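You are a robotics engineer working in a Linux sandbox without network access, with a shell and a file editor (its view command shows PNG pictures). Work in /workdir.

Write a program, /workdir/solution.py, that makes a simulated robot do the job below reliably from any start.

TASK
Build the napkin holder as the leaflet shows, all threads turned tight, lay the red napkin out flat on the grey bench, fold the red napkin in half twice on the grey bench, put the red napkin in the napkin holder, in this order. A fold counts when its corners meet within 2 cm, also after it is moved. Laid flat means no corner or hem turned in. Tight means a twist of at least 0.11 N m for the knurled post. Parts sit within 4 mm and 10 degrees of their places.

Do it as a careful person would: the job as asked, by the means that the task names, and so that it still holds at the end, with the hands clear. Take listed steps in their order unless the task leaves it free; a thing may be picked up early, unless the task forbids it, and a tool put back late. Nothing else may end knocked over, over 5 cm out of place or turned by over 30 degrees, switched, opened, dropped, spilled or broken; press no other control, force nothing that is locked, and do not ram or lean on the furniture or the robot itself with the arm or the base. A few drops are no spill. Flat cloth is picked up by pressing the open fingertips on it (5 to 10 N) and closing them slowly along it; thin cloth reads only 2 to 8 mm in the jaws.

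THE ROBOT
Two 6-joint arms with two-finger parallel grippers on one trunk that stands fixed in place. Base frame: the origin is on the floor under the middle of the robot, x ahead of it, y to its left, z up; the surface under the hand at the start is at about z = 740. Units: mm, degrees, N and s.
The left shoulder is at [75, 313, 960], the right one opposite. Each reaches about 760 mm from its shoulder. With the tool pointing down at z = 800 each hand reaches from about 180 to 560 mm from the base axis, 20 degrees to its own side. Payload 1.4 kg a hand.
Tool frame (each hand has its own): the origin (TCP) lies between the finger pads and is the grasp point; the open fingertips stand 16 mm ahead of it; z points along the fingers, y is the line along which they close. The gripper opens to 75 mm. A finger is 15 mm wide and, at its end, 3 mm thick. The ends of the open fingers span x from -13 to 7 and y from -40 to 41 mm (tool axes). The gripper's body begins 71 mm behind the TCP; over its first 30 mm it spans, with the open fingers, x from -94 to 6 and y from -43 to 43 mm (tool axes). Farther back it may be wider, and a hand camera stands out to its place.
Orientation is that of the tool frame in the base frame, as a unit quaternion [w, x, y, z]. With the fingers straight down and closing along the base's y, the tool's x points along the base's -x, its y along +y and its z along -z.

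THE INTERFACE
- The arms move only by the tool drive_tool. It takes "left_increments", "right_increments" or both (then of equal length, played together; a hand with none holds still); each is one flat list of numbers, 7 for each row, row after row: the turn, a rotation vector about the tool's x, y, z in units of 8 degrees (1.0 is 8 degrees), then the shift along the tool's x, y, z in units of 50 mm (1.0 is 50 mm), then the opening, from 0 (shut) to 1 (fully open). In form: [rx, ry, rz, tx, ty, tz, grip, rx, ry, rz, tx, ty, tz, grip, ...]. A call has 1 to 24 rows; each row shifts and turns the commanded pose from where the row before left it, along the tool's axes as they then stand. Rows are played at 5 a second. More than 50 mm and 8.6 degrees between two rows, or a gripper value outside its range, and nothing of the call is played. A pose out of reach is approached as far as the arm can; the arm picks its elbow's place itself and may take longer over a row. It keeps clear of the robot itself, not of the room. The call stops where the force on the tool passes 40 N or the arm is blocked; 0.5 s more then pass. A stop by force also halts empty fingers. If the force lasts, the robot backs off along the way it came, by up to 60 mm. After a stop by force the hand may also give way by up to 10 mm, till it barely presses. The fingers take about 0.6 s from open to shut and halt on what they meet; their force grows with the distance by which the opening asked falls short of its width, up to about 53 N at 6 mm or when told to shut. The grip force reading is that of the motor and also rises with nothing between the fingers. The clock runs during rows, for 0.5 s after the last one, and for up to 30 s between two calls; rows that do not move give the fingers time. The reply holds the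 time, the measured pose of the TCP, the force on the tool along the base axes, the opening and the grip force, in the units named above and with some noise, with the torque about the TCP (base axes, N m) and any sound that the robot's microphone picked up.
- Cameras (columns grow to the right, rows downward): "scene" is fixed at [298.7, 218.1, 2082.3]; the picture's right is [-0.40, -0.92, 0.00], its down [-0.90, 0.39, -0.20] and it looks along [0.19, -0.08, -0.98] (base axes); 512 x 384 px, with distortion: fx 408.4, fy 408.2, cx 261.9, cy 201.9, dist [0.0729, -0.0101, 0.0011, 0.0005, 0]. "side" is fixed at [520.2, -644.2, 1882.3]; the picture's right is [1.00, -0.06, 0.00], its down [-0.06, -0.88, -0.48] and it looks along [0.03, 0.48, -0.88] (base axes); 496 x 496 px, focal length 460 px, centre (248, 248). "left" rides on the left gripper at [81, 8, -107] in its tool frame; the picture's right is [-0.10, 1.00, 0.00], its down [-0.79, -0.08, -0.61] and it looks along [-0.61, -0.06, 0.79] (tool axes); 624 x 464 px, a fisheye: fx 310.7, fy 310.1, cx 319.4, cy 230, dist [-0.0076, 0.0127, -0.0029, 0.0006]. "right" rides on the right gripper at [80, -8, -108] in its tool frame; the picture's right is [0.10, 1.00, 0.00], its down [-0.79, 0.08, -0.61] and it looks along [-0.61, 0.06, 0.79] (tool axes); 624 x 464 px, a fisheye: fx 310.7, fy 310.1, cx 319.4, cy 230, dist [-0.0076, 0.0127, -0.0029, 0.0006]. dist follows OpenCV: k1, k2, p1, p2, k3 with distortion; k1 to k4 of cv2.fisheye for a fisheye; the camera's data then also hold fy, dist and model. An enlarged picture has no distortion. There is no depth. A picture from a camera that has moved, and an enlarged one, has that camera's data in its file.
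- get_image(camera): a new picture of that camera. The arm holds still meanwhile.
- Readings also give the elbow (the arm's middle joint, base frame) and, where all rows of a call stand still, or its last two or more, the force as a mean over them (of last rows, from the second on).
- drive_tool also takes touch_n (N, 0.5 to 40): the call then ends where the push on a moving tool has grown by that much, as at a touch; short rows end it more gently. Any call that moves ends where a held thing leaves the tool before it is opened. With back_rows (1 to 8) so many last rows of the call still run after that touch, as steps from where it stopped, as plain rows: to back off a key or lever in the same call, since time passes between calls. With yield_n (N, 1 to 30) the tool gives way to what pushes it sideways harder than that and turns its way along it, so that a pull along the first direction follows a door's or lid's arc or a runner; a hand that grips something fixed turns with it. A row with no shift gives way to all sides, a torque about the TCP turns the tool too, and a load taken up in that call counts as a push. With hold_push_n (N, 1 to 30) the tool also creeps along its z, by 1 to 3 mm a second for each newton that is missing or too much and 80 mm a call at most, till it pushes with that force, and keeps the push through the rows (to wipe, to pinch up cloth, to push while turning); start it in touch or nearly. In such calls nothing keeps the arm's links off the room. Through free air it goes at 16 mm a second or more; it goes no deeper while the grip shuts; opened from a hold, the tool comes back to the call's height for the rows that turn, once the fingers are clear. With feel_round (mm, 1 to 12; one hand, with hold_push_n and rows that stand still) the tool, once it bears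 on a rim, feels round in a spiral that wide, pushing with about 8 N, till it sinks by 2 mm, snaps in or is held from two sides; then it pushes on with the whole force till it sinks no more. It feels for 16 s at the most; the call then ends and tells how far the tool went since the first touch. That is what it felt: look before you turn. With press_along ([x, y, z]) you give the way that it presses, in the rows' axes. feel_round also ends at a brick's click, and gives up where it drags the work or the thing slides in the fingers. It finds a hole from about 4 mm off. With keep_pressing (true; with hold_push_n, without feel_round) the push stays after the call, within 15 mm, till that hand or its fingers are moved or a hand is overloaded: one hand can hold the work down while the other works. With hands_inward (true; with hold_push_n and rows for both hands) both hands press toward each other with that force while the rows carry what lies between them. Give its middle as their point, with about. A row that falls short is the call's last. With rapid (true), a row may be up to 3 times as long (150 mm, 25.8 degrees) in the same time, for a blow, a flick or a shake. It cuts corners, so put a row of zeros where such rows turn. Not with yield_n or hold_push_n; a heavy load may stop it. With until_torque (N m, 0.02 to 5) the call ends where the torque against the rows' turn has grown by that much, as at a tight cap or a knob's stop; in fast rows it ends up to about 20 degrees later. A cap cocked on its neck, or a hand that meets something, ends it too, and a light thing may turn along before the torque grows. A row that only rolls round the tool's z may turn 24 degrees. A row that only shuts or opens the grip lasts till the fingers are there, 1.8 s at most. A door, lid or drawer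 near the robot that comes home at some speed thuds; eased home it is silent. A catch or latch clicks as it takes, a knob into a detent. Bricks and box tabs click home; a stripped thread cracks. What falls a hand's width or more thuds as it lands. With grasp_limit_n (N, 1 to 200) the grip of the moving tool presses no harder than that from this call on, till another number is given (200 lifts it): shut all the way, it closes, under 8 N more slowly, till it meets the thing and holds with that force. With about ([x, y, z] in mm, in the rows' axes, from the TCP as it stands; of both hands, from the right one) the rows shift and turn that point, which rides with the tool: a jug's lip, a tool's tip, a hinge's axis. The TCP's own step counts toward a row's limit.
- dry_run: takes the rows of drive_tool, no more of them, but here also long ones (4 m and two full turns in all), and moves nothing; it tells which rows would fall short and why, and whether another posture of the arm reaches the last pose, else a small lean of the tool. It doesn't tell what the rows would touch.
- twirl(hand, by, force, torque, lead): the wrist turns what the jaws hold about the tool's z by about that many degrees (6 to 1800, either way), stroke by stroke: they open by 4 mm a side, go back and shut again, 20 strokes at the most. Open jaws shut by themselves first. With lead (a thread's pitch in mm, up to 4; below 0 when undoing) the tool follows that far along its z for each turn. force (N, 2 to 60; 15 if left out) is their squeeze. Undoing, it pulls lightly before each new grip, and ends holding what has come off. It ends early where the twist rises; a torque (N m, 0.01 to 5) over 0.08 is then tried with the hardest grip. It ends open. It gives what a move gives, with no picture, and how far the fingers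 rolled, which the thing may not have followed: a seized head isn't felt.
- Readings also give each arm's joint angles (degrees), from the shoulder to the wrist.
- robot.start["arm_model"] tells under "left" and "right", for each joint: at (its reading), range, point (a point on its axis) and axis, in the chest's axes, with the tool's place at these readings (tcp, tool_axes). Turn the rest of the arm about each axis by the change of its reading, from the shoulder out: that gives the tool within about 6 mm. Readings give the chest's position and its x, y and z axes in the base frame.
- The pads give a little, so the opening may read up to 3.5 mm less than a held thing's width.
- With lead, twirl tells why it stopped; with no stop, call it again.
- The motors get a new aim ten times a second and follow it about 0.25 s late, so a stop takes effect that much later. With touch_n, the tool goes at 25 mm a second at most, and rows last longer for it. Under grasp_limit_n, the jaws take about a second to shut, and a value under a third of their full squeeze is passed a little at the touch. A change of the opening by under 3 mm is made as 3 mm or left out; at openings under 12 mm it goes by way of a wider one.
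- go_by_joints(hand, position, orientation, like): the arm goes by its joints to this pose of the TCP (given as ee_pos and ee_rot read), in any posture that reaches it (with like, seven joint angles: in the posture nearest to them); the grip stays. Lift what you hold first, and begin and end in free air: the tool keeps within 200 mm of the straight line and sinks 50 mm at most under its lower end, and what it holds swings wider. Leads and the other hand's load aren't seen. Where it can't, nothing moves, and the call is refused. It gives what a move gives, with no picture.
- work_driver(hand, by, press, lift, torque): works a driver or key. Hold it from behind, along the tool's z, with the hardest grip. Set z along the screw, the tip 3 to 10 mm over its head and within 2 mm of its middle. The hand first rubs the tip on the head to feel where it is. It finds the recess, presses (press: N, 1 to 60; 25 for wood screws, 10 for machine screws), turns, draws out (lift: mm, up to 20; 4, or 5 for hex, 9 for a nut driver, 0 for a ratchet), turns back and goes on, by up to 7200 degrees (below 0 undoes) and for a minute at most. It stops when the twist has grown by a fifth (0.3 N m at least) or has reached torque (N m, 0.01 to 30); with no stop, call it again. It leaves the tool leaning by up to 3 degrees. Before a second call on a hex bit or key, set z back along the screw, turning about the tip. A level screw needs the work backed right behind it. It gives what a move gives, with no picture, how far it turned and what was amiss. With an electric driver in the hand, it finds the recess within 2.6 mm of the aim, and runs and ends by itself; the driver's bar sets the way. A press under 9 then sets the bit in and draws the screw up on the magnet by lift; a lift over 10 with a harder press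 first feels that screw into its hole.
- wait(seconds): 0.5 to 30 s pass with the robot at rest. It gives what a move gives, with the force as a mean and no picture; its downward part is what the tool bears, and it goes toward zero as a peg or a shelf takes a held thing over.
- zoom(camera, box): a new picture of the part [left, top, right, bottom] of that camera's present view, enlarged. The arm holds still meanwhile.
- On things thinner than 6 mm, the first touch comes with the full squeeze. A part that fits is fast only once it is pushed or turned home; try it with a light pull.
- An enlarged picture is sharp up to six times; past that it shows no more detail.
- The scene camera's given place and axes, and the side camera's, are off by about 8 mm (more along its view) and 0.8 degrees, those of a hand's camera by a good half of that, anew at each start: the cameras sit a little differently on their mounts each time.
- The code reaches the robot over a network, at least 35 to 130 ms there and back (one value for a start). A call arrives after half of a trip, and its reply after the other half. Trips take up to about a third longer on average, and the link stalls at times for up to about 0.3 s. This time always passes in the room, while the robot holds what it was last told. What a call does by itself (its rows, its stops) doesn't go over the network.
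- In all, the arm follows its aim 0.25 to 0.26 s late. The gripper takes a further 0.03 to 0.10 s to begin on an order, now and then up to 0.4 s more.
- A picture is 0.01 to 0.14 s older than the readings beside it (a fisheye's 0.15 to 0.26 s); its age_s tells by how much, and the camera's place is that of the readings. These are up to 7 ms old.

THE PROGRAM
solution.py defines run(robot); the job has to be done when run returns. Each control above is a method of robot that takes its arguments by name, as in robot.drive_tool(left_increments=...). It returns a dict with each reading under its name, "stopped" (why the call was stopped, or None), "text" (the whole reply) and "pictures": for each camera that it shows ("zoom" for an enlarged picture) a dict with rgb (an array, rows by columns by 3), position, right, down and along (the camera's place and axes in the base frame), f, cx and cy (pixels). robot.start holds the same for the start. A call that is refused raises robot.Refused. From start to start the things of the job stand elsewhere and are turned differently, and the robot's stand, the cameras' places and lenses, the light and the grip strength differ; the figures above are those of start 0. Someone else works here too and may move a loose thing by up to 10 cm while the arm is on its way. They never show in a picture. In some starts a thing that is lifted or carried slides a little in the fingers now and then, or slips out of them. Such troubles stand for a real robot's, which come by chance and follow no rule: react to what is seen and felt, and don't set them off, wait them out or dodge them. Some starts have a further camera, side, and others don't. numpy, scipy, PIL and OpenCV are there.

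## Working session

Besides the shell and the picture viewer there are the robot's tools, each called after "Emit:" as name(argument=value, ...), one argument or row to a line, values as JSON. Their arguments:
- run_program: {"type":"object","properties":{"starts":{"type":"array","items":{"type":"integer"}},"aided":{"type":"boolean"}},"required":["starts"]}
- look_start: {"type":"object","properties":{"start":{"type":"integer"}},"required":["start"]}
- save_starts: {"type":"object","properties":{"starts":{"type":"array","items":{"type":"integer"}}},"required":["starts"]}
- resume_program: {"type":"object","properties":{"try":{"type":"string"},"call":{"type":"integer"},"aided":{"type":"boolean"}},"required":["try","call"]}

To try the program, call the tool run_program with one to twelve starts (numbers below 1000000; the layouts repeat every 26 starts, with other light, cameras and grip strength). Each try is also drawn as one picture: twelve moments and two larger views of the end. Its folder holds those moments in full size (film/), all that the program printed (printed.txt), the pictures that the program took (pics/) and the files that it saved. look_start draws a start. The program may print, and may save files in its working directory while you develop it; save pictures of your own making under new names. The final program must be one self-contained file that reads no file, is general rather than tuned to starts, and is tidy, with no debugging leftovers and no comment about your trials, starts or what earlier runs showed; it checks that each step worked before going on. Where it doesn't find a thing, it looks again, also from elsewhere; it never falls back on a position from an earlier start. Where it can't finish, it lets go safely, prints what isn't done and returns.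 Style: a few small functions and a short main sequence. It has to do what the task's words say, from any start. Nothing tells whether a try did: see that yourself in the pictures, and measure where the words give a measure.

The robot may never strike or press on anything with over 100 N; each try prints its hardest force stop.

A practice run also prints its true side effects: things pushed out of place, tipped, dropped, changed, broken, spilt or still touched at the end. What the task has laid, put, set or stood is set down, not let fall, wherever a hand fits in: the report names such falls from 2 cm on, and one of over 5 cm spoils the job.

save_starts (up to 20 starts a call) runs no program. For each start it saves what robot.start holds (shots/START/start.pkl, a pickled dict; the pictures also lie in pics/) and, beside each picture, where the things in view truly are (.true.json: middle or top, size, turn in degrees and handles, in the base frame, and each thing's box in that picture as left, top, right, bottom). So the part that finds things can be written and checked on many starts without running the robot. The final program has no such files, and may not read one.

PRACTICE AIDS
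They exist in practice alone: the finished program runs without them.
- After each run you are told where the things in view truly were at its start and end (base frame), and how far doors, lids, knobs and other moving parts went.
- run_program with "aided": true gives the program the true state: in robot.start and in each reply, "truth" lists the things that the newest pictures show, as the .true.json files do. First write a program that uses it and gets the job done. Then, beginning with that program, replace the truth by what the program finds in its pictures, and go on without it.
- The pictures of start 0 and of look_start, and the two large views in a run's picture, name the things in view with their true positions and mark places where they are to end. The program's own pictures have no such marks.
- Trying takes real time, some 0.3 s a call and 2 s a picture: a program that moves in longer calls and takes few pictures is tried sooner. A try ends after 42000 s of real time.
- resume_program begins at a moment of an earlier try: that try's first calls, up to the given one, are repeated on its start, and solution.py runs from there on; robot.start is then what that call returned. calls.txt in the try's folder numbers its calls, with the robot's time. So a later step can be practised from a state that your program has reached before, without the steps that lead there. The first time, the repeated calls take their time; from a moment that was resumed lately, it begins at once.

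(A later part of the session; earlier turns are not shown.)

```bash
cd /workdir && cat src/i_napkin.py && cat tests/cloth_common.py && cat tests/batch1.py
```

```text
# ---------------------------------------------------------------- spreading and folding the napkin

HEM_INSET = 7.0 + PINCH_OPENING / 2  # from the held hem to the middle of a pinch
SIDE_INSET = 11.0
FOLD_KINDS = ((28, 70, True, 7, 6), (14, 52))


def tip_pinches(cloth, tip, inward, neat):
    """The ways to pinch at a tip of the outline, for a ridge that has the cloth on its inward side."""
    pinches = []
    if tip.true > 0.4:
        hem, side = sorted(tip.ways, key=lambda way: way @ inward)
        skew = wrap(heading(side) - heading(inward))
        pinches += [Pinch(tip.place + SIDE_INSET * hem + HEM_INSET * side, turn(Z, by)[:2, :2] @ side, abs(by) / 2, skew) for by in (0, 12, -12)]
    spots = tip.place + box(range(-50, 51, 3), range(-50, 51, 3), (0,))[:, :2]
    for by in () if neat else (0, 30, -30, 60, -60, 90):
        closing = turn(Z, by)[:2, :2] @ inward
        depth = np.minimum(*(cloth.read(cloth.depth, spots + s * PINCH_OPENING / 2 * closing) for s in (1, -1)))
        misses = norm(spots - tip.place) + 50 * np.maximum(0, 10 - depth)
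        pinches.append(Pinch(spots[misses.argmin()], closing, abs(by) / 8 + misses.min() / 4, exact=False))
    return sorted(pinches, key=lambda pinch: pinch.cost)


def holds(room, cloth):
    """Pairs of tips by which to lift the napkin, with their promise: true corners, a hem between them, and a wide span."""
    for a, b in itertools.combinations(cloth.tips, 2):
        span, along = norm(b.place - a.place), unit(b.place - a.place)
        inward = square_to(along) * np.sign((cloth.centre - a.place) @ square_to(along))
        beyond = ((a.place - cloth.outline) @ inward).max()
        hem = max(tip.true * (max(tip.ways @ way) > 0.97) for tip, way in ((a, along), (b, -along))) * (beyond < 20)
        if 150 < span < NAPKIN + 25:
            offsets = cloth.plan.points[..., :2] - a.place
            hem += max(0, cloth.squareness(np.abs(offsets @ inward - 30) < 40, along)) / 2
            yield 100 * (a.true + b.true) + 70 * hem + 0.4 * span - 0.7 * beyond - 0.3 * (a.angle + b.angle) + 10 * room.whims(()), a, b, inward


def plan_spread(room, cloth, may_finish):
    """The most promising lift. Held by two true corners, the napkin is pulled toward the robot and should come to lie flat.
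    Else it is pulled away, which leaves the corners that hung lowest near at hand."""
    yaw, depth = heading(room.bench[:, 0]), NAPKIN - HEM_INSET - PINCH_OPENING / 2
    toward = free_place(room, (NAPKIN, NAPKIN), yaw, (410, 20)) @ shift(NAPKIN / 2 - depth)
    away = free_place(room, (depth, NAPKIN + 50), yaw + 180, (440, 30)) @ shift(-depth / 2)
    best = (-np.inf, None)
    for promise, a, b, inward in sorted(holds(room, cloth), key=lambda hold: -hold[0])[:40]:
        for neat in (True, False)[not (may_finish and min(a.true, b.true) > 0.4 and inward[0] > 0):]:
            if promise + 100 * neat - 15 > best[0]:
                pinches = [tip_pinches(cloth, tip, inward, neat) for tip in (a, b)]
                way = (inward, toward, HEM_PULL) if neat else (-inward * np.sign(inward[0]), away, ROUGH_PULL)
                drape = Drape(room, pinches, *way, NAPKIN + 5).plan()
                print("   hold", a.place.round(), b.place.round(), round(a.true, 1), round(b.true, 1), round(promise), round(heading(inward)), neat, drape.cost)
                best = max(best, (promise + 100 * neat - drape.cost, drape), key=lambda choice: choice[0])
    for tip in sorted(cloth.tips, key=lambda tip: tip.angle - 100 * tip.true + 10 * room.whims(())):
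        for hand in room.rig.hands if best[1] is None else ():
            drape = Drape(room, [tip_pinches(cloth, tip, unit(cloth.centre - tip.place), False)], -X[:2], away, ROUGH_PULL).plan(hand)
            best = max(best, (-drape.cost, drape), key=lambda choice: choice[0])
    require(best[1], "no part of the napkin is within reach")
    return best[1]


def flat_corners(cloth):
    """The four corners, in turn, if the napkin lies flat with no corner or hem turned in."""
    corners = np.array([tip.place for tip in cloth.tips if tip.true > 0.3])
    if len(corners) == 4 and cloth.share > 0.95:
        hems = np.linspace(corners, np.roll(corners, 1, 0), 24)
        if norm(hems[-1] - hems[0]).min() > NAPKIN - 22 and norm(hems[..., None, :] - cloth.outline).min(-1).max() < 12:
            return corners
    return None


def middle_pinch(cloth, middle, inward, inset, opening=PINCH_OPENING, late=False, press=12.0, pace=5.0):
    """The pinch just inside an edge that is equally far from both its ends."""
    along, steps = square_to(inward) * np.sign(square_to(inward)[0]), np.arange(-230, 231)
    covered = cloth.read(cloth.mask, strip(middle, along, steps, np.arange(15, 45, 3)[:, None] * inward)).mean(1)
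    line = middle + along * (covered @ steps / covered.sum()) + np.arange(-15, 60)[:, None] * inward
    return Pinch(line[np.argmax(cloth.read(cloth.depth, line) >= inset)], along, exact=not late, even=True, opening=opening, late=late, press=press, pace=pace)


def fold_drape(room, pinches):
    """Lift the napkin by its middle line, so that the halves hang side by side, and pull them out together."""
    span = norm(pinches[0].place - pinches[1].place)
    middle = free_place(room, (NAPKIN / 2, span + 50), heading(room.bench[:, 0]), (390, 0))
    return Drape(room, [[pinch] for pinch in pinches], middle[:2, 0], middle @ shift(PINCH_OPENING / 2 - NAPKIN / 4), FOLD_PULL).plan()


def plan_fold(room, cloth, opened=None):
    """The first fold, or the second if `opened` is the direction in which the open edge lies."""
    (frame, size), second = cloth.rectangle(), opened is not None
    across = 0 if second else np.abs(frame[1, :2]).argmax()
    way = frame[:2, across] * (np.sign(frame[:2, across] @ opened) if second else 1)
    kinds = FOLD_KINDS if second else [(SIDE_INSET,)] * 2
    return fold_drape(room, [middle_pinch(cloth, at(frame)[:2] + s * size[across] / 2 * way, -s * way, *kind) for s, kind in zip((1, -1), kinds)])


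def plan_turn(room, cloth):
    """Turn the once folded napkin on the bench, so that both hands reach the middle of its long edges."""
    start = cloth.rectangle()[0]
    start = flat_pose(*at(start)[:2], heading(start[:, 0] * np.sign(start[0, 0])), CLOTH_Z)
    best = (np.inf, None)
    for by in (60, -60, 75, -75, 90, -90):
        end = free_place(room, (NAPKIN / 2, NAPKIN), heading(room.bench[:, 0]) + by, (400, 20), 45)
        fold = fold_drape(room, [Pinch(carry(end, (x, 0, 0))[:2], end[:2, 1]) for x in (NAPKIN / 4 - 28, 14 - NAPKIN / 4)])
        slide = Slide(room, start, end, (np.sign(by) * 55, 100)).plan()
        slide.opened = end[:2, 0]
        print("   turn", by, at(end), slide.cost, fold.cost)
        best = min(best, (slide.cost / 2 + fold.cost + 2 * room.whims(()), slide), key=lambda choice: choice[0])
    require(best[1], "the folded napkin cannot be turned")
    return best[1]


def edge_pinches(cloth, inward):
    """At both ends of the second fold, a pinch with one finger on the bench and one on the napkin, which makes the fold stand up between them."""
    frame = cloth.rectangle()[0]
    inward = max([*frame[:2, :2].T, *-frame[:2, :2].T], key=lambda way: way @ inward)
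    lines = [cloth.centre + aside * square_to(inward) - np.arange(140)[::-1, None] * inward for aside in (76, -76)]
    return [Pinch(line[np.argmax(cloth.read(cloth.depth, line) > 0)] + 17 * inward, -inward, exact=False, opening=66, press=7, pace=6) for line in lines]


def plan_stow(room, pinches):
    """Lift the folded napkin by its second fold, and pull it out in the holder."""
    ends = [room.holder @ turn(Z, yaw + by) @ shift(-58, 0, HOLDER_TOP + 2) for yaw in (0, 90, 180, 270) for by in (0, 12, -12)]
    best = (np.inf, None)
    for end in ends:
        if end[0, 0] > 0.5:
            drape = Drape(room, [[pinch] for pinch in pinches], -pinches[0].closing, end, STOW_PULL).plan()
            best = min(best, (drape.cost + abs(wrap(4 * heading(end[:, 0]) - 4 * heading(room.holder[:, 0]))) / 16, drape), key=lambda choice: choice[0])
    return best[1]
def loose_blocks(room):
    """dev: unassembled parts as obstacles, from the truth"""
    out = []
    for t in room.rig.robot.truth:
        if 'centre' in t and t['name'] in ('wire rail', 'name plate', 'knurled post'):
            half = {'wire rail': (5, 85, 72), 'name plate': (40, 5, 50), 'knurled post': (22, 22, 30)}[t['name']]
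            out.append(Block(flat_pose(*(np.array(t['centre']) + room.off)[:2], t['yaw']), half))
    return out
def unbuilt(robot):
    room = surveyed(robot); park(room, *room.rig.hands); find_clutter(room); room.heap = []
    room.clutter += loose_blocks(room)
    return room
_zoom = Rig.zoom
def _zoom2(s, *a, **k):
    s.last_zoom = _zoom(s, *a, **k); return s.last_zoom
Rig.zoom = _zoom2
def look(room, name):
    c = find_napkin(room); z = room.rig.last_zoom
    z.truth = things(room.rig, 'red napkin'); z.grey = room.grey; z.off = room.off; keep(z, name); c.view = z; c.name = name
    c.open = z.truth[0]['lies_open'] if z.truth else -1; c.tc = np.array(z.truth[0]['own_corners']) + room.off if z.truth else np.zeros((4, 3))
    checkpoint(room, name); clock(room, f'{name} open {c.open} share {c.share:.2f}')
    return c
def mark(c, d):
    p = [g[1].place for g in d.grips.values()]; c.view.marks = [(p[0], p[-1])] + [(g[1].place - 19 * g[1].closing, g[1].place + 19 * g[1].closing) for g in d.grips.values()]; keep(c.view, c.name)
    print('   plan', round(d.cost), [(h.name, at(t[0])[:2].round().tolist(), round(heading(t[0][:3, 0])), [round(float(np.degrees(np.arccos(-p[2, 2])))) for p in t[[0, 6, -1]]]) for h, t in {h: d.tools(h, *g, d.span)[0] for h, g in d.grips.items()}.items()], at(d.end).round())
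def gaps(tc): return [round(float(norm(tc[a] - tc[b]))) for a, b in itertools.combinations(range(4), 2)]
def relink(room):
    for p in room.parts: p.kind = {'post': POST, 'rail': RAIL}.get(p.kind.name, PLATE); p.balls = p.kind.balls
tag = ['']
def snap(room, name, cams):
    for cam in cams:
        if cam == 'side' and cam not in room.rig.robot.start['pictures'] and not getattr(room, 'side', True): continue
        try: v = room.rig.picture(cam) if cam == 'side' else getattr(room.rig, cam).picture()
        except Exception: continue
        v.truth = things(room.rig, 'red napkin'); v.off = room.off; v.hands = [(h.pose, h.width) for h in room.rig.hands]; keep(v, f'{tag[0]}_{name}_{cam}')
def offs(d, tc):
    """corners in the frame of the drape's end, rounded"""
    return carry(inv(d.end), tc).round().astype(int).tolist() if len(tc) else None
def tcs(room):
    t = things(room.rig, 'red napkin'); return np.array(t[0]['own_corners']) + room.off if t else np.zeros((0, 3))
def watch_hang(d):
    if tag[0][:1] in 'fs': snap(d.room, 'hang', ['side']); print('   hang', offs(d, tcs(d.room)))
def watch_down(d):
    if tag[0][:1] in 'fs': snap(d.room, 'down', ['side']); print('   down', offs(d, tcs(d.room)))
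def pair_gaps(tc): return sorted(gaps(tc))
def folds(room, c, story):
    room.mishaps = 0; tag[0] = 'f1'
    d = plan_fold(room, c); mark(c, d); d.play(c)
    c = look(room, 'f1'); story.append(f'f1 {pair_gaps(c.tc)[:2]} {c.rectangle()[1].round()}'); print('   laid', offs(d, c.tc))
    return fold2(room, c, story)
def fold2(room, c, story):
    s = plan_turn(room, c); s.play(c)
    c = look(room, 't'); story.append(f't {pair_gaps(c.tc)[:2]}'); tag[0] = 'f2'
    d = plan_fold(room, c, s.opened); mark(c, d); d.width -= 4; d.play(c)
    c = look(room, 'f2'); story.append(f'f2 {pair_gaps(c.tc)[-1]} {c.rectangle()[1].round()}'); print('   laid', offs(d, c.tc))
    return c
def stow_test(room, c, story, k, opened, into=None):
    tag[0] = f's{k}'; held = unit(c.tc.mean(0)[:2] - c.centre) * (1 if opened else -1)
    d = plan_stow(room, c, held, flat_pose(390, 0, 0, CLOTH_Z) if into is None else into); mark(c, d); d.play(c)
    c = look(room, f's{k}'); story.append(f'{"O" if opened else "C"} {pair_gaps(c.tc)[-1]} {c.rectangle()[1].round()}'); print('   laid', offs(d, c.tc))
    return c
def run_no(): return int(_os.getcwd().split('/')[-1].split('_')[0])
ROUGH = {'0': ROUGH_PULL,
 '1': Pull([(375,359,0),(375,345,0)], [(345,336,0),(303,320,0),(261,303,0),(218,284,0),(176,258,-4),(134,215,-8),(95,163,-12),(59,108,-16),(26,55,-20)], [(0,13,-20)], 55),
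 '2': Pull([(375,359,0),(375,345,0)], [(310,336,0),(228,303,0),(150,241,-8),(82,150,-16),(29,65,-20)], [(0,13,-20)],55),
 '4': Pull([(290,372,0),(290,360,0)], [(335,360,0),(380,360,0),(380,345,0),(270,315,0),(150,245,-8),(65,135,-16),(16,52,-20)], [(0,13,-20)],55)}
def watch_hang(d):
    if tag[0][:1] in 'fs': snap(d.room, 'hang', ['side'])
    else: d.room.rig.robot.get_image(camera='scene')
    print('   hang', offs(d, tcs(d.room)))
def watch_down(d): pass
def cycle(room, c, story, k):
    room.mishaps = 0; tag[0] = f'f1_{k}'
    d = plan_fold(room, c); mark(c, d); d.play(c)
    c = look(room, f'f1_{k}'); story.append(f'f1{pair_gaps(c.tc)[:2]}'); print('   laid', offs(d, c.tc))
    if pair_gaps(c.tc)[1] > 35: return
    s = plan_turn(room, c); s.play(c)
    c = look(room, f't_{k}'); story.append(f't{pair_gaps(c.tc)[:2]}'); tag[0] = f'f2_{k}'
    by = (-4, 0, 4)[(start_no() + k) % 3]
    d = plan_fold(room, c, s.opened); mark(c, d); d.width += by; d.play(c)
    c = look(room, f'f2_{k}'); story.append(f'f2({by}) {pair_gaps(c.tc)[-1]}'); print('   laid', offs(d, c.tc))
    if pair_gaps(c.tc)[-1] > 50: return
    tag[0] = f's_{k}'
    d = fold_drape(room, edge_pinches(c, X[:2])); mark(c, d); d.width -= 4; print('   start', carry(inv(d.start), c.tc).round().astype(int).tolist()); d.play(c)
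    c = look(room, f's_{k}'); story.append(f's {pair_gaps(c.tc)[-1]}'); print('   laid', offs(d, c.tc))
@guard
def run(robot):
    global ROUGH_PULL
    room = unbuilt(robot); story = []; neat = False; v = start_no()
    try:
        for k in range(30):
            try:
                c = look(room, f'r{k}'); story.append(f'{c.open * 100:.0f}'); tag[0] = f'r{k}'
                flat = flat_corners(c) is not None
                if _tm.time() - robot.t0 > (2700 if flat else 2800): return
                if flat:
                    story.append('FLAT'); neat = False; cycle(room, c, story, k); continue
                name = list(ROUGH)[v % 4]; ROUGH_PULL = ROUGH[name]
                d = plan_spread(room, c, not neat or c.share > 0.8); mark(c, d); neat = d.pull is HEM_PULL
                story.append(('N' if neat else 'r' + name) + '*' * (len(d.grips) == 1)); print('   variant', story[-1]); v += not neat; d.play(c)
            except Mishap as e:
                print(e); story.append(f'[{str(e)[:16]}]'); room.mishaps += 1
                if any(h.width < 10 for h in room.rig.hands): let_go(room.rig, dict.fromkeys(room.rig.hands, 42), 30)
    finally: say(' '.join(story))
```

```bash
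cd /workdir && cat src/g_cloth.py && cat src/b_robot.py && cat tests/d1.py
```

```text
# ---------------------------------------------------------------- seeing the napkin

NAPKIN, CLOTH_Z = 375.0, BENCH_Z + 2
STRIPES, FIRST_STRIPE = 50.0, 38.5  # from stripe to stripe, and about how far the first is from a hem
Tip = collections.namedtuple("Tip", "place ways angle true")  # a kink of the outline; `true` is near 1 at a flat corner of the napkin


def redness(logs):
    """High on the napkin, low on its stripes, and about nil on grey and on wood."""
    return logs @ np.float32([1.0, -1.7, 0.7])


def square_to(way):
    return np.array([-way[1], way[0]])


def strip(start, way, steps, aside):
    """Points at steps along a way, each in a row that reaches aside."""
    return start + steps[:, None, None] * way + aside


def stripe_wave(reds, steps):
    """The stripes of a strip as a complex wave, whose angle tells where they lie."""
    profile = reds.mean(1)
    return (profile.mean() - profile) @ np.exp(2j * np.pi * steps / STRIPES)


def wave_shift(wave):
    return np.angle(wave) * STRIPES / (2 * np.pi)


class Cloth:
    """The napkin as it lies in a plan of the bench."""

    def __init__(self, plan, grey):
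        self.plan, cell = plan, plan.cell
        red = redness(plan.logs - grey)
        self.red = red = (red - np.median(red[plan.seen & (red < 0.2)])) * plan.seen
        strong = cv2.morphologyEx(np.uint8(red > 0.35), cv2.MORPH_OPEN, disc(3 / cell))
        mask = cv2.morphologyEx(strong, cv2.MORPH_CLOSE, disc(16 / cell)) | cv2.dilate(strong, disc(16 / cell)) & (red > 0.08)
        mask = np.uint8(cv2.GaussianBlur(np.float32(mask), (0, 0), 2 / cell) > 0.7)
        contour = max(cv2.findContours(mask, cv2.RETR_EXTERNAL, cv2.CHAIN_APPROX_NONE)[0], key=cv2.contourArea, default=None)
        require(contour is not None and cv2.contourArea(contour) * cell ** 2 > 8000, "the napkin is not in sight")
        self.mask = cv2.drawContours(np.zeros_like(mask), [contour], 0, 1, -1)
        self.depth = cv2.distanceTransform(self.mask, cv2.DIST_L2, 5) * cell
        self.share = self.mask.sum() * (cell / NAPKIN) ** 2
        self.centre = plan.place(np.argwhere(self.mask).mean(0))
        line = ndimage.gaussian_filter1d(plan.place(contour[:, 0, ::-1]), 1.5, axis=0, mode="wrap")
        gone = np.r_[0, np.cumsum(norm(np.diff(line, axis=0)))]
        self.outline = np.stack([np.interp(np.arange(0, gone[-1]), gone, c) for c in line.T], -1)
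        slope = sum(part * cv2.Sobel(cv2.GaussianBlur(red, (0, 0), 1.5 / cell), -1, *order) for part, order in ((1, (0, 1)), (1j, (1, 0))))
        self.weave = slope ** 4 / (np.abs(slope) ** 2 + 1e-6) * (self.depth > 5)

    def read(self, image, points):
        cells = self.plan.cells(points)[..., ::-1]
        return sample(np.float32(image), cells.reshape(len(cells), -1, 2)).reshape(cells.shape[:-1])

    def squareness(self, where, way):
        """From -1 to 1, how well the stripes in a part of the plan run along and across a direction."""
        weave = self.weave[where]
        return (weave.sum() / complex(*unit(way)) ** 4).real / (np.abs(weave).sum() + 1e-3)

    def tips(self, arm=26):
        ahead, behind = (unit(np.roll(self.outline, s, 0) - self.outline) for s in (-arm, arm))
        angles = np.degrees(np.arccos(np.clip((ahead * behind).sum(1), -1, 1)))
        angles[self.read(self.mask, self.outline + 8 * unit(ahead + behind)) < 0.5] = 180
        return [self.tip(i, angles[i]) for i in np.flatnonzero((angles == ndimage.minimum_filter1d(angles, arm, mode="wrap")) & (angles < 155))]

    def tip(self, index, angle):
        sides = [np.take(self.outline, index + s * np.arange(8, 52), 0, mode="wrap") for s in (1, -1)]
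        ways = np.array([unit(side[22:].mean(0) - side[:22].mean(0)) for side in sides])
        bent = max(np.ptp(side @ square_to(way)) for side, way in zip(sides, ways))
        place = sides[0].mean(0) + ways[0] * np.linalg.lstsq(np.c_[ways[0], -ways[1]], sides[1].mean(0) - sides[0].mean(0), rcond=None)[0][0]
        stripes = self.squareness(norm(self.plan.points[..., :2] - place) < 70, turn(Z, 45)[:2, :2] @ ways.sum(0))
        steps = np.arange(12, 12 + STRIPES)
        tucks = [wave_shift(stripe_wave(self.read(self.red, strip(place, way, steps, steps[::4, None] * other)), steps - FIRST_STRIPE)) for way, other in (ways, ways[::-1])]
        flaws = np.array([abs(ways[0] @ ways[1]) / 0.35, bent / 7, norm(place - self.outline[index]) / 12, (1 - stripes) / 0.7, *np.divide(tucks, 9)])
        return Tip(place if flaws[2] < 0.7 else self.outline[index], ways, angle, float(np.exp(-(flaws ** 4).sum())))

    def rectangle(self):
        """The pose of the smallest rectangle round the napkin, with y along its longer sides, and its size."""
        middle, size, angle = cv2.minAreaRect(np.float32(self.outline))
        return flat_pose(*middle, angle + 90 * (size[0] > size[1])), np.sort(size)


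def find_napkin(room):
    """Look at the napkin from above, with the hands out of the way."""
    park(room, *room.rig.hands)
    wide = room.rig.overview()
    outline = Cloth(bench_plan(room, wide, CLOTH_Z, 2.0), room.grey).outline
    low, high = outline.min(0) - 30, outline.max(0) + 30
    near = room.rig.zoom(wide, box(*zip(low, high), (CLOTH_Z,)))
    return Cloth(Plan(near, CLOTH_Z, low, high, 1.0), room.grey)


def seen_shift(hand, cloth, place, guess, reach=18):
    """How far the hand's own camera finds the cloth round a place from where the plan has it."""
    view = hand.picture()
    plan = Plan(view, CLOTH_Z, place + guess[:2] - 64, place + guess[:2] + 64, 1.0)
    valid = plan.seen & ~shaded(plan, view, place_balls(hand.pose, hand_balls(hand.width)[:-8]))
    points = np.dstack(np.mgrid[:128 + 2 * reach, :128 + 2 * reach]) + plan.low - reach - guess[:2]
    scores = cv2.matchTemplate(cloth.read(cloth.red, points), cv2.GaussianBlur(redness(plan.logs), (0, 0), 1.5), cv2.TM_CCOEFF_NORMED, mask=np.uint8(valid))
    best = np.unravel_index(np.nan_to_num(scores).argmax(), scores.shape)
    print("   seen", hand.name, reach - np.array(best), scores[best], valid.mean())
    return guess + np.r_[reach - np.array(best), 0.0] * (scores[best] > 0.75)


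def off_middle(hand, cloth, pinch, drawn):
    """By the stripes in the hand's picture, how far along its closing way the jaws stand from the cloth's point that is to be pinched.
    The cloth has been drawn in from each side by about `drawn`."""
    view, tip, steps = hand.picture(), carry(hand.pose, FINGERTIPS)[:2], 27 + hand.width / 2 + np.arange(STRIPES)
    aside = np.arange(0, 16, 2)[:, None] * square_to(pinch.closing) * np.sign(square_to(pinch.closing) @ (cloth.centre - pinch.place))
    pulls = []
    for way in (pinch.closing, -pinch.closing):
        pixels = view.project(np.pad(strip(tip, way, steps, aside), [(0, 0), (0, 0), (0, 1)], constant_values=CLOTH_Z))
        seen = stripe_wave(redness(np.log(sample(view.rgb, pixels) + 20.0)), steps)
        planned = stripe_wave(cloth.read(cloth.red, strip(pinch.place, way, steps + drawn, aside)), steps)
        pulls.append(wave_shift(planned / seen))
    return (pulls[0] - pulls[1]) / 2


# ---------------------------------------------------------------- moving the arms

JAW_SPAN = 75.0
JOINT_STIFFNESS = np.array([1.2, 1.2, 1.2, 0.3, 0.2, 0.2])  # N m per degree
FLEX = 0.35  # mm per N by which the arm bends beyond its motors


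class Hand:
    """One arm. Poses are true ones: the motors' readings corrected by `offsets` and `base`."""

    def __init__(self, rig, name, side):
        self.rig, self.name, self.side = rig, name, side
        self.offsets, self.base = np.zeros(6), np.zeros(3)
        self.update(rig.robot.start)
        self.command = self.read.copy()
        self.opening = self.width
        self.mount = inv(self.read) @ View(rig.robot.start["pictures"][name]).pose
        self.part = self.grip = self.grasp = None

    def update(self, reply):
        w, x, y, z = reply[self.name + "_ee_rot"]
        self.read = pose(reply[self.name + "_ee_pos"], Rotation.from_quat([x, y, z, w]).as_matrix())
        self.width, self.squeeze = reply[self.name + "_grip_width"], reply[self.name + "_grasp_force"]
        self.force = np.array(reply.get(self.name + "_mean force", reply[self.name + "_wrist_force"]))

    def true(self, read):
        q = inverse(self.side, read)
        return moved(forward(self.side, q + self.offsets) @ inv(forward(self.side, q)) @ read, self.base)

    def motors(self, tool):
        """What the motors read at one or many true poses."""
        q = self.joints(tool)
        return forward(self.side, q) @ inv(forward(self.side, q + self.offsets)) @ moved(tool, -self.base)

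    def joints(self, tools):
        """Motor angles for one or many true poses."""
        tools = np.array(tools)
        tools[..., :3, 3] -= self.base
        return inverse(self.side, tools) - self.offsets

    def slack(self, tools):
        return joint_slack(self.joints(tools))

    @property
    def pose(self):
        return self.true(self.read)

    @property
    def aim(self):
        return self.true(self.command)

    def line(self, goal, step=45.0, start=None):
        """Poses along the straight way to the goal."""
        start = self.aim if start is None else start
        length, angle = apart(start, goal)
        count = int(max(1, np.ceil(length / step), np.ceil(angle / 7.5)))
        return [blend(start, goal, (i + 1) / count) for i in range(count)]

    def arc(self, goal, start=None):
        """Poses along the way on which all joints turn evenly."""
        start = self.aim if start is None else start
        q0, q1 = self.joints(start), self.joints(goal)
        count = max(2, int(np.abs(q1 - q0).max() / 7))
        while True:
            path = [moved(forward(self.side, q + self.offsets), self.base) for q in np.linspace(q0, q1, count + 1)]
            steps = np.array([apart(a, b) for a, b in zip(path, path[1:])]).max(0) / [45, 7.5]
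            if steps.max() <= 1:
                return path[1:]
            count = max(count + 1, int(count * steps.max()))

    def rows(self, path):
        """Turn (pose, opening) pairs into increments, and advance the commanded pose."""
        out = []
        for goal, opening in path:
            if self.slack(goal) < -8:
                raise Mishap(f"the {self.name} hand cannot reach {at(goal).round()}")
            command = self.motors(goal)
            step = untwist(inv(self.command) @ command)
            out += [*(step[3:] / 8), *(step[:3] / 50), np.clip(opening / JAW_SPAN, 0, 1)]
            self.command, self.opening = command, opening
        return [float(v) for v in out]

    def follow(self, poses, opening=None, **options):
        opening = self.opening if opening is None else opening
        return self.rig.drive({self: [(p, opening) for p in poses]}, **options)

    def go(self, goal, step=45.0, opening=None, **options):
        return self.follow(self.line(goal, step), opening, **options)

    def nudge(self, by, step=45.0, **options):
        return self.go(moved(self.aim, by), step, **options)

    def jaws(self, opening, **options):
        """Set the opening and give the fingers time."""
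        self.follow([self.aim] * 2, opening, **options)
        return self.width

    def settle(self, goal, within=1.0, tries=5):
        return self.rig.settle({self: goal}, within, tries)

    def corrected(self, goal, gain=0.8, most=18.0):
        """The aim that should bring the soft joints from where they rest to the goal."""
        q = self.joints(self.aim) + gain * (self.joints(goal) - self.joints(self.pose))
        aim = moved(forward(self.side, q + self.offsets), self.base) if joint_slack(q) > 0 else goal
        return aim if apart(aim, goal)[0] < most else goal

    def pushing(self, tool, force, point=(0, 0, 0)):
        """The aim that makes the soft joints bear on something at this pose with a force at a point of the tool."""
        q = self.joints(tool) + self.offsets
        ways = [carry(forward(self.side, q + 0.01 * e) - forward(self.side, q), point) for e in np.eye(6)]
        torques = np.array(ways) @ force / np.radians(0.01) / 1000
        return moved(forward(self.side, q + torques / JOINT_STIFFNESS), self.base)

    def picture(self):
        return self.mounted(self.rig.picture(self.name))

    def mounted(self, view):
        view.hand, view.tool, view.width = self, self.pose, self.width
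        view.pose = view.tool @ self.mount
        return view


class Rig:
    """The robot with both hands and its cameras."""

    def __init__(self, robot):
        self.robot = robot
        self.left, self.right = Hand(self, "left", 1), Hand(self, "right", -1)
        self.hands = (self.left, self.right)
        self.scene_pose = View(robot.start["pictures"]["scene"]).pose
        self.heard = ""

    def other(self, hand):
        return self.left if hand is self.right else self.right

    def update(self, reply):
        for hand in self.hands:
            hand.update(reply)
            if hand.part is not None:
                hand.part.pose = hand.pose @ hand.grasp
        self.reply = reply
        self.heard += reply.get("heard") or ""
        return reply

    def drive(self, paths, **options):
        """Play (pose, opening) pairs for one or both hands; returns why they were cut short, if they were."""
        count = max(len(path) for path in paths.values())
        paths = {hand: [(hand.aim, None)] + path + path[-1:] * (count - len(path)) for hand, path in paths.items()}
        longest = np.array([47.0, 8.1]) * (3 if options.get("rapid") else 1)
        cuts = np.max([[np.ceil(apart(a, b) / longest + 1e-6).max() for (a, _), (b, _) in zip(path, path[1:])] for path in paths.values()], 0)
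        paths = {hand: [(blend(a, b, (i + 1) / n), opening) for (a, _), (b, opening), n in zip(path, path[1:], cuts) for i in range(int(n))]
                 for hand, path in paths.items()}
        for first in range(0, int(cuts.sum()), 24):
            rows = {hand.name + "_increments": hand.rows(path[first:first + 24]) for hand, path in paths.items()}
            reply = self.update(self.robot.drive_tool(**rows, **options))
            if reply["stopped"] or "hand out of reach" in reply["text"]:
                for hand in paths:
                    hand.command = hand.read.copy()
                return reply["stopped"] or "out of reach"
        return None

    def settle(self, goals, within=1.0, tries=5):
        """Correct the aims till the hands rest at their goals."""
        for _ in range(tries):
            off = {hand: goal for hand, goal in goals.items()
                   if np.any(np.array(apart(hand.pose, goal)) > [within, 0.5 * within])}
            if not off:
                break
            self.drive({hand: [(p, hand.opening) for p in hand.line(hand.corrected(goal))] for hand, goal in off.items()})

    def picture(self, camera):
        return View(self.robot.get_image(camera=camera)["pictures"][camera])

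    def overview(self):
        view = self.picture("scene")
        view.pose = self.scene_pose
        return view

    def zoom(self, view, points, least=80):
        """An enlarged picture of the part of a view that holds the points."""
        pixels = np.clip(view.project(points), 0, view.size)
        half = np.maximum(np.ptp(pixels, axis=0) / 2 + 6, least / 2 * view.size / view.size.max())
        half = np.minimum(half, view.size / 2)
        middle = np.clip((pixels.min(0) + pixels.max(0)) / 2, half, view.size - half)
        corners = [int(round(v)) for v in np.r_[middle - half, middle + half]]
        camera = view.hand.name if view.hand else "scene"
        near = View(self.robot.zoom(camera=camera, box=corners)["pictures"]["zoom"])
        near.pose, near.hand, near.tool, near.width = view.pose, view.hand, view.tool, view.width
        return near
VARS = [((28, 70, True, 7, 6), (14, 52)), ((20, 72, False, 7, 6), (14, 72, False, 7, 6))]
def edge_view(room, h, name):
    v = h.picture(); z = room.rig.zoom(v, carry(h.pose, box((0,), (-48, 48), (-25, 50)))); keep(z, name)
@guard
def run(robot):
    global FOLD_KINDS
    room, _ = restore(robot, '091_start2', 108); relink(room); rig = room.rig; FOLD_KINDS = VARS[(run_no() - 104) % len(VARS)]; say(FOLD_KINDS)
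    for h in rig.hands: h.squeeze = 0
    c = look(room, 't'); tag[0] = 'f2'
    d = plan_fold(room, c, -Y[:2]); mark(c, d); say('start', carry(inv(d.start), c.tc).round().astype(int).tolist(), round(d.cost))
    def tell(n):
        edge_view(room, rig.right, n); tc = tcs(room); tip = carry(rig.right.pose, FINGERTIPS)
        say(' ', n, [h.width for h in rig.hands], carry(inv(d.start), tip).round().astype(int).tolist(), carry(inv(d.start), tc).round().astype(int).tolist())
    d.shifts = pinch_up(room, c, {hand: (path[0], d.grips[hand][1]) for hand, path in d.paths(0, 1).items()}); tell('p0')
    for k, z in enumerate((35, 70, 130, 205)):
        sweep(rig, {h: [moved(p[0], z * Z + d.shifts[h])] for h, p in d.paths(0, 1).items()}, 20); tell(f'p{k + 1}')
    sweep(rig, d.paths(5, 7), 30); rig.update(rig.robot.wait(seconds=1.0)); sweep(rig, d.paths(7, 8), 15); landing = 8 + len(d.pull.swing)
    rig.drive({hand: [(tool, 0) for tool in path] for hand, path in d.paths(8, landing).items()}, rapid=True); sweep(rig, d.paths(landing, -2), 14)
    edge_view(room, rig.right, 'p5'); tc = tcs(room); say('  down', pair_gaps(tc)[-1], offs(d, tc)); checkpoint(room, 'down', d)
```

```bash
cd /workdir && cat dev/devtail.py && cat dev/seq.py dev/pick.py && cat start0/pics/000_scene.json | head -c 600; ls start0 start0/pics
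```

```text
import pickle as _pk, time as _tm
np.set_printoptions(precision=1, suppress=True, linewidth=170)
class _Log:
    """dev wrapper: records every call"""
    def __init__(s, robot):
        s._r = robot; s.start = robot.start; s.Refused = robot.Refused; s.n = 0; s.last = robot.start; s.truth = robot.start.get('truth', [])
        s.f = open('calls.pkl', 'wb'); _pk.dump(('start', {}, robot.start), s.f); s.t0 = _tm.time()
    def __getattr__(s, name):
        def call(**k):
            r = getattr(s._r, name)(**k); s.n += 1; s.last = r
            if 'truth' in r: s.truth = r['truth']
            _pk.dump((name, k, r), s.f); s.f.flush()
            if r.get('stopped'): print('   [%d stopped] %s' % (s.n, r['stopped'][:150]))
            for key in r:
                if 'sound' in key or 'heard' in key: print('   [%d %s] %s' % (s.n, key, r[key]))
            return r
        return call
def things(rig, name):
    return [t for t in rig.robot.truth if t['name'] == name]
class _P(_pk.Pickler):
    def persistent_id(s, o):
        if isinstance(o, _Log): return 'robot'
        if isinstance(o, type) and globals().get(o.__name__) is o: return 'G:' + o.__name__
    def reducer_override(s, o):
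        if globals().get(type(o).__name__) is type(o) and not isinstance(o, (_Log, tuple)):
            d = dict(o.__dict__)
            if isinstance(o, View): d['tones'] = {}
            return (object.__new__, (type(o),), d)
        return NotImplemented
def checkpoint(room, name, extra=None):
    n = room.rig.robot.n
    with open(f'ck_{n}.pkl', 'wb') as f: _P(f).dump((room, extra, n))
    print(f'[checkpoint {name}: call {n}]')
def restore(robot, run, n):
    class U(_pk.Unpickler):
        def persistent_load(s, i): return robot if i == 'robot' else globals()[i[2:]]
    room, extra, robot.n = U(open(f'/workdir/runs/{run}/ck_{n}.pkl', 'rb')).load()
    return room, extra
def keep(view, name):
    cv2.imwrite(name + '.png', view.rgb[..., ::-1])
    d = {k: v for k, v in view.__dict__.items() if k not in ('tones', 'hand')}; d['hand'] = view.hand.name if view.hand else None
    _pk.dump(d, open(name + '.pk', 'wb'))
import os as _os
def start_no(): return int(_os.getcwd().split('start')[-1].split('_')[0])
def surveyed(robot):
    """dev: survey with cache per start number"""
    path = f'/workdir/cache/{start_no()}.pkl'
    room = Room(robot); rig = room.rig
    if _os.path.exists(path):
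        d = _pk.load(open(path, 'rb'))
        room.bench, room.holder, room.board, rig.scene_pose = d['room']
        for h in rig.hands: h.offsets, h.base, h.mount = d[h.name]
        for h in rig.hands: h.follow(h.arc(rest_pose(h)) + [rest_pose(h)])
    else:
        survey(room)
        _pk.dump({'room': (room.bench, room.holder, room.board, rig.scene_pose), **{h.name: (h.offsets, h.base, h.mount) for h in rig.hands}}, open(path, 'wb'))
    robot.get_image(camera='scene')
    t = [t for t in robot.truth if t['name'] == 'napkin holder' and 'centre' in t]
    b = [t for t in robot.truth if t['name'] == 'rail board']
    room.off = np.zeros(3)
    if t: room.off[:2] = (at(room.holder) - t[0]['centre'])[:2] if not b else ((at(room.holder) - t[0]['centre'] + at(room.board) - b[0]['centre']) / 2)[:2]
    return room
def true_corners(room):
    room.rig.robot.get_image(camera='scene')
    n = things(room.rig, 'red napkin')[0]
    return np.array(n['own_corners']) + room.off, n['lies_open']
def see(room, name=None, low=(180, -330), high=(760, 400)):
    rig = room.rig; v = rig.overview()
    if not hasattr(room, 'grey'):
        P = Plan(v, 740, (0, -900), (1000, 600), 10.0); room.grey = np.median(P.logs[P.seen & within(P.points, room.bench, BENCH_SIZE / 2)], 0)
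    z = rig.zoom(v, box((low[0], high[0]), (low[1], high[1]), (740,)))
    z.truth = [t for t in rig.robot.truth if t['name'] == 'red napkin']; z.grey = room.grey; z.off = room.off
    if name: keep(z, name)
    return Cloth(room, z)
def clock(room, what):
    print(f'{what}: sim {room.rig.reply["time"]:.0f} real {_tm.time() - room.rig.robot.t0:.0f} call {room.rig.robot.n}')
import traceback as _tb, builtins as _bi
_logf = open('log.txt', 'w')
def print(*a, **k):
    _bi.print(*a, file=_logf, flush=True)
def say(*a):
    print(*a); _bi.print(*a)
def guard(f):
    def run(robot):
        try: f(_Log(robot))
        except Exception as e:
            print(_tb.format_exc()); say('EXC', repr(e)[:150], [f'{x.name}:{x.lineno}' for x in _tb.extract_tb(e.__traceback__)[-4:]])
    return run
_tn = [0]
def trace(sights, name):
    sights = sights if isinstance(sights, list) else [sights]
    for v in {id(s.view): s.view for s in sights}.values():
        im = v.rgb.copy()
        for s in sights:
            if s.view is not v: continue
            for u in v.pixels(s.contour(4.0)[0]): cv2.circle(im, tuple(int(a * 16) for a in u), 14, (255, 0, 255), -1, cv2.LINE_AA, 4)
            if len(s.rays):
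                for u, o in zip(v.pixels(s.rays), np.abs(s.misses()) < 2.5 * s.noise): cv2.circle(im, tuple(int(a * 16) for a in u), 14, (0, 255, 0) if o else (255, 0, 0), -1, cv2.LINE_AA, 4)
        cv2.putText(im, f'{_tn[0]} {name}', (4, v.size[1] - 8), 0, 0.7, (255, 255, 0), 2)
        cv2.imwrite(f't{_tn[0]:03d}.jpg', im[..., ::-1]); print(f'   t{_tn[0]} {name}'); _tn[0] += 1
def truth_of(room, part):
    name = {'post': 'knurled post', 'rail': 'wire rail'}.get(part.kind.name, part.kind.name)
    c = [t for t in things(room.rig, name) if 'centre' in t]
    if not c: return 'no truth'
    t = min(c, key=lambda t: norm(t['centre'] - part.middle))
    return f"err {part.middle - t['centre'] - getattr(room, 'off', 0)} tilt {np.degrees(np.arccos(part.pose[2, 2])):.0f}/{t['tilt']}"
def truth_at(room, part, seat):
    name = {'post': 'knurled post', 'rail': 'wire rail'}.get(part.kind.name, part.kind.name)
    c = [t for t in things(room.rig, name) if 'centre' in t]; H = [t for t in things(room.rig, 'napkin holder') if 'centre' in t]
    if not c or not H: return 'no truth'
    t = min(c, key=lambda t: norm(t['centre'] - part.middle)); H = flat_pose(*H[0]['centre'][:2], H[0]['yaw'])
    S = min(H @ part.seat @ part.kind.turns, key=lambda s: apart(s, seat)[1])
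    return f"E {carry(inv(seat), part.middle) - carry(inv(S), t['centre'])} tilt {np.degrees(np.arccos((inv(seat) @ part.pose)[2, 2])):.0f}/{t['tilt']}"
# seq.py "tries" names... : one row per try, whole pictures
from vc import *
def T(r,n,size=320):
    tile=np.zeros((size*3//4,size,3),np.uint8); p=f'/workdir/runs/{r}/{n.rstrip("@")}.png'
    if not os.path.exists(p): return tile
    if n.endswith('@'): c=cl(r,n[:-1]); im=drawcloth(c,c.tc,1,28)
    else: im=np.array(Image.open(p).convert('RGB'))
    k=min(size/im.shape[1],tile.shape[0]/im.shape[0]); im=cv2.resize(im,None,fx=k,fy=k,interpolation=cv2.INTER_AREA)[:tile.shape[0],:size]; tile[:im.shape[0],:im.shape[1]]=im
    cv2.putText(tile,f'{r[:3]} {n}',(2,tile.shape[0]-5),0,.45,(255,255,0),1); return tile
size=int(os.environ.get('S',320))
save('/workdir/a.png',np.vstack([np.hstack([T(r,n,size) for n in sys.argv[2:]]) for r in sys.argv[1].split()]))
# pick.py RUN cols size start/name[:label] ...  -> a.png (name@ = plan view)
import sys,os
from vc import *
run,cols,size=sys.argv[1],int(sys.argv[2]),int(sys.argv[3])
tiles=[]
for it in sys.argv[4:]:
    it,_,lab=it.partition(':'); s,n=it.split('/'); r=f'{run}_start{s}'; tile=np.zeros((size,size,3),np.uint8)
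    if os.path.exists(f'/workdir/runs/{r}/{n.rstrip("@")}.png'):
        if n.endswith('@'):
            c=cl(r,n[:-1]); im=drawcloth(c,c.tc,1,28); n+=' %.2f'%c.open
        else: im=np.array(Image.open(f'/workdir/runs/{r}/{n}.png').convert('RGB'))
        k=size/max(*im.shape[:2],430*('@' in n)); im=cv2.resize(im,None,fx=k,fy=k,interpolation=cv2.INTER_AREA)[:size,:size]; tile[:im.shape[0],:im.shape[1]]=im
        cv2.putText(tile,f'{s} {n} {lab}',(2,size-5),0,.45,(255,255,0),1)
    tiles.append(tile)
while len(tiles)%cols: tiles.append(np.zeros((size,size,3),np.uint8))
save('/workdir/a.png',np.vstack([np.hstack(tiles[i:i+cols]) for i in range(0,len(tiles),cols)]))
{"position": [298.7, 218.1, 2082.3], "right": [-0.3965, -0.918, 0.0], "down": [-0.8987, 0.3882, -0.2039], "along": [0.1872, -0.0808, -0.979], "f": 408.4, "cx": 261.9, "cy": 201.9, "fy": 408.2, "dist": [0.0729, -0.0101, 0.0011, 0.0005, 0], "model": "radial", "age_s": 0.036}start0:
pics

start0/pics:
000_left.json
000_left.png
000_right.json
000_right.png
000_scene.json
000_scene.png
000_side.json
000_side.png
```

```bash
cd /workdir && for s in 0 2 3 5 6 9 11 13 16 19 21 24; do echo -n "$s: "; ls runs/090_start$s/ | grep -E '^(f1|t|f2)_[0-9]+\.png' | tr '\n' ' '; echo; done; cat dev/foldlog.py | head -30; cat dev/vc.py | head -40
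```

```text
0: f1_4.png f1_7.png t_4.png t_7.png 
2: f1_2.png f1_8.png f2_2.png f2_8.png t_2.png t_8.png 
3: f1_2.png f1_9.png f2_2.png f2_9.png t_2.png t_9.png 
5: f1_2.png t_2.png 
6: 
9: f1_6.png f2_6.png t_6.png 
11: f1_9.png t_9.png 
13: 
16: f1_2.png f1_8.png f2_2.png f2_8.png t_2.png t_8.png 
19: 
21: 
24: f1_3.png f2_3.png t_3.png 
import glob,re,sys
for f in sorted(sum((glob.glob(f'/workdir/runs/{r}_start*/log.txt') for r in sys.argv[1].split()),[])):
    L=open(f).read().split('\n'); hang=lift=''
    for i,l in enumerate(L):
        if l.strip().startswith('hang'): hang=l.strip()[5:]
        if l.strip().startswith('lift'): lift=l[l.rfind('['):]
        m=re.match(rf'({sys.argv[2]})\w* open',l)
        if m and i+1<len(L) and 'laid' in L[i+1]: print(f[14:25],l.split()[0],lift,'H',hang.replace(' ',''),'L',L[i+1].strip()[5:].replace(' ',''))
import os
from util import *
def cl(run,name):
    v=kept(run,name); low,high=v.on_level(box((0,v.size[0]-1),(0,v.size[1]-1),(0,))[:,:2],742).min(0)[:2],v.on_level(box((0,v.size[0]-1),(0,v.size[1]-1),(0,))[:,:2],742).max(0)[:2]
    c=Cloth(Plan(v,742,np.maximum(low,(120,-800)),np.minimum(high,(900,600)),1.0),v.grey); c.tc=(np.array(v.truth[0]['own_corners'])+v.off)[:,:2] if v.truth else []; c.open=v.truth[0]['lies_open'] if v.truth else 0
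    c.marks=getattr(v,'marks',[])
    return c
def drawcloth(c,extra=(),scale=1.0,pad=40):
    im=c.plan.rgb.copy(); P=lambda p: tuple(int(round(v)) for v in c.plan.cells(p)[::-1])
    for p in c.outline[::3]: im[P(p)[::-1]]=(255,255,0)
    for t in c.tips:
        cv2.circle(im,P(t.place),2,(0,0,255),-1)
        if t.true>0.05: cv2.putText(im,'%d'%(t.true*100),P(t.place-14*unit(t.ways.sum(0))+[4,-10]),0,.5,(0,0,160),2)
    for i,p in enumerate(extra): cv2.circle(im,P(p),4,(0,255,0),1); cv2.putText(im,str(i),P(p),0,.5,(0,255,255),1)
    for a,b in getattr(c,'marks',[]): cv2.line(im,P(a),P(b),(255,255,255),2)
    u=c.plan.cells(c.outline); a=np.maximum(u.min(0)-pad,0).astype(int); b=(u.max(0)+pad).astype(int)
    return cv2.resize(im[a[0]:b[0],a[1]:b[1]],None,fx=scale,fy=scale,interpolation=cv2.INTER_CUBIC)
```

```bash
cd /workdir/dev && rm -f ../a.png && ../py pick.py 090 6 260 2/f1_2@ 2/f1_8@ 3/f1_2@ 3/f1_9@ 16/f1_2@ 24/f1_3@ 2/t_2@ 2/t_8@ 3/t_2@ 3/t_9@ 16/t_2@ 24/t_3@ 2/f2_2@ 2/f2_8@ 3/f2_2@ 3/f2_9@ 16/f2_2@ 24/f2_3@ 2>&1 | tail -3; cat ../py
```

```text
#!/bin/bash
PYTHONPATH=/workdir/dev:$PYTHONPATH exec python3 "$@"
```

View /workdir/a.png

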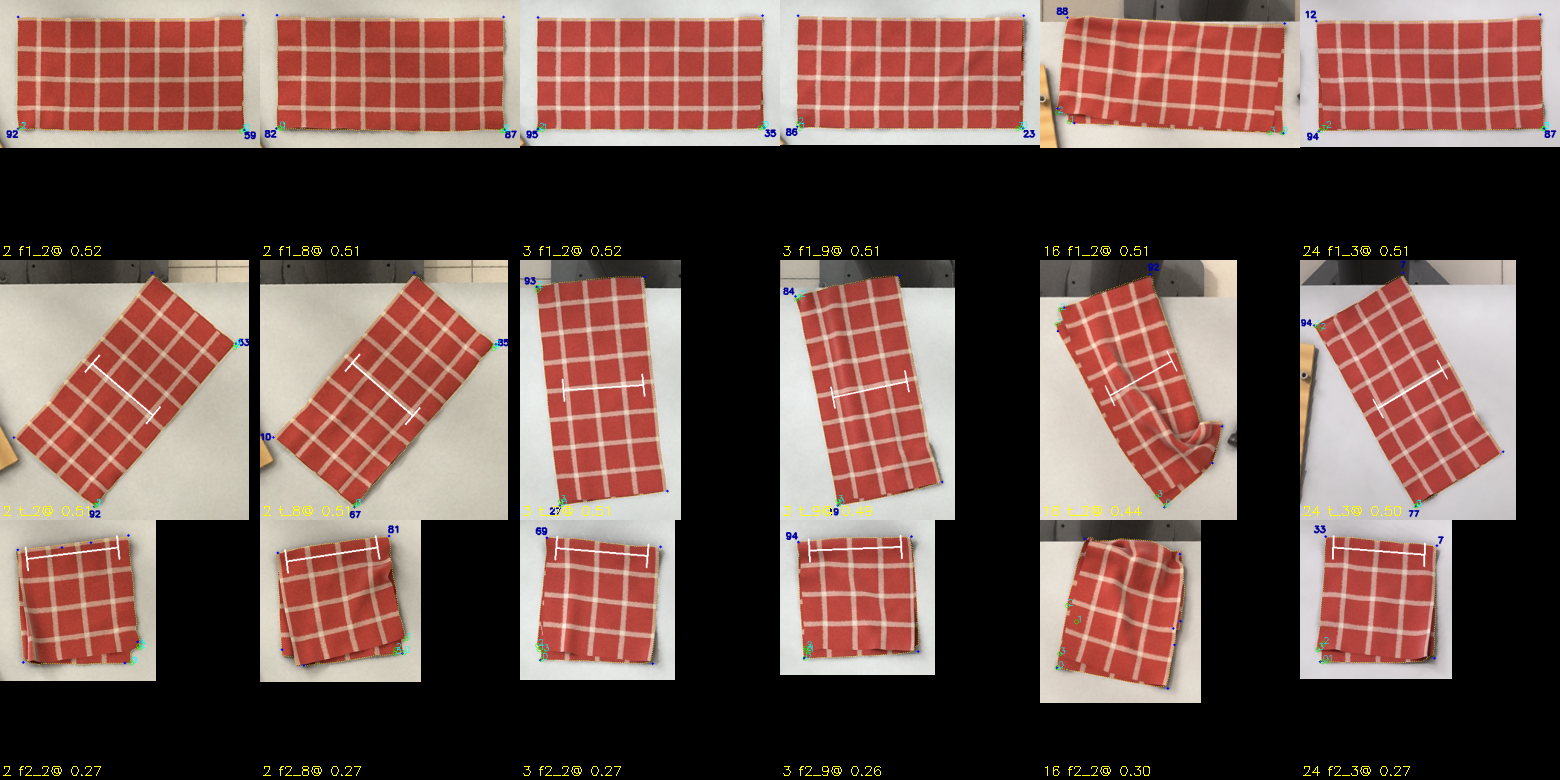

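```bash
cd /workdir && grep -H "checkpoint t_" runs/090_start*/log.txt | sed 's/runs.//; s/.log.txt:.checkpoint//' | tr '\n' ' '
cat > tests/d2.py <<'EOF'
VARS = {0: ((20, 72, False, 7, 6), (14, 72, False, 7, 6))}
CKS = {2: ('090_start2', None), 3: ('090_start3', None), 24: ('090_start24', None)}
def first_t(run):
    import re
    return int(re.search(r'checkpoint t_\d+: call (\d+)', open(f'/workdir/runs/{run}/log.txt').read())[1])
def edge_view(room, h, name):
    v = h.picture(); z = room.rig.zoom(v, carry(h.pose, box((0,), (-48, 48), (-25, 50)))); keep(z, name)
@guard
def run(robot):
    global FOLD_KINDS
    src = f'090_start{start_no()}'
    room, _ = restore(robot, src, first_t(src)); relink(room); rig = room.rig; FOLD_KINDS = VARS[0]; say(FOLD_KINDS)
    for h in rig.hands: h.squeeze = 0
    c = look(room, 't'); tag[0] = 'f2'
    d = plan_fold(room, c, unit(c.tc.mean(0)[:2] - c.centre)); mark(c, d); say('start', carry(inv(d.start), c.tc).round().astype(int).tolist(), round(d.cost))
    def tell(n):
        for h in rig.hands: edge_view(room, h, n + h.name[0])
        rig.robot.get_image(camera='scene'); tc = tcs(room)
        say(' ', n, [h.width for h in rig.hands], carry(inv(d.start), tc).round().astype(int).tolist())
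    d.shifts = pinch_up(room, c, {hand: (path[0], d.grips[hand][1]) for hand, path in d.paths(0, 1).items()}); tell('p0')
    sweep(rig, d.paths(1, 7), 40); rig.update(rig.robot.wait(seconds=1.0)); sweep(rig, d.paths(7, 8), 15); landing = 8 + len(d.pull.swing)
    rig.robot.get_image(camera='scene'); say('  hang', offs(d, tcs(room)))
    rig.drive({hand: [(tool, 0) for tool in path] for hand, path in d.paths(8, landing).items()}, rapid=True); sweep(rig, d.paths(landing, -2), 14)
    rig.robot.get_image(camera='scene'); tc = tcs(room); say('  down', pair_gaps(tc)[-1], offs(d, tc))
    parting = d.pull.parting; shares = np.linspace(0, 1, 2 + parting // 15)[1:]
    rig.drive({hand: [(blend(*path[:2], share), share * parting) for share in shares] + [(blend(*path[1:], share), parting) for share in (0, 0.4, 1)] for hand, path in d.paths(-3).items()})
    c = look(room, 'f2'); say('  laid', pair_gaps(c.tc)[-1], offs(d, c.tc))
EOF
python3 build.py tests/cloth_common.py tests/d2.py; cat build.py | head -30
```

```text
090_start0 t_4: call 153] 090_start0 t_7: call 284] 090_start11 t_9: call 290] 090_start16 t_2: call 119] 090_start16 t_8: call 330] 090_start2 t_2: call 106] 090_start2 t_8: call 349] 090_start24 t_3: call 152] 090_start3 t_2: call 109] 090_start3 t_9: call 372] 090_start5 t_2: call 106] 090_start9 t_6: call 198] """build.py [test.py]: concatenate src/*.py (+ dev tail + test) into solution.py"""
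import sys,glob
src=''.join(open(f).read() for f in sorted(glob.glob('/workdir/src/*.py')))
open('/workdir/dev/lib.py','w').write(src)
if len(sys.argv)>1:
    src+=open('/workdir/dev/devtail.py').read()+'\n'+''.join(open(f).read()+'\n' for f in sys.argv[1:])
compile(src,'solution.py','exec')
open('/workdir/solution.py','w').write(src)
```

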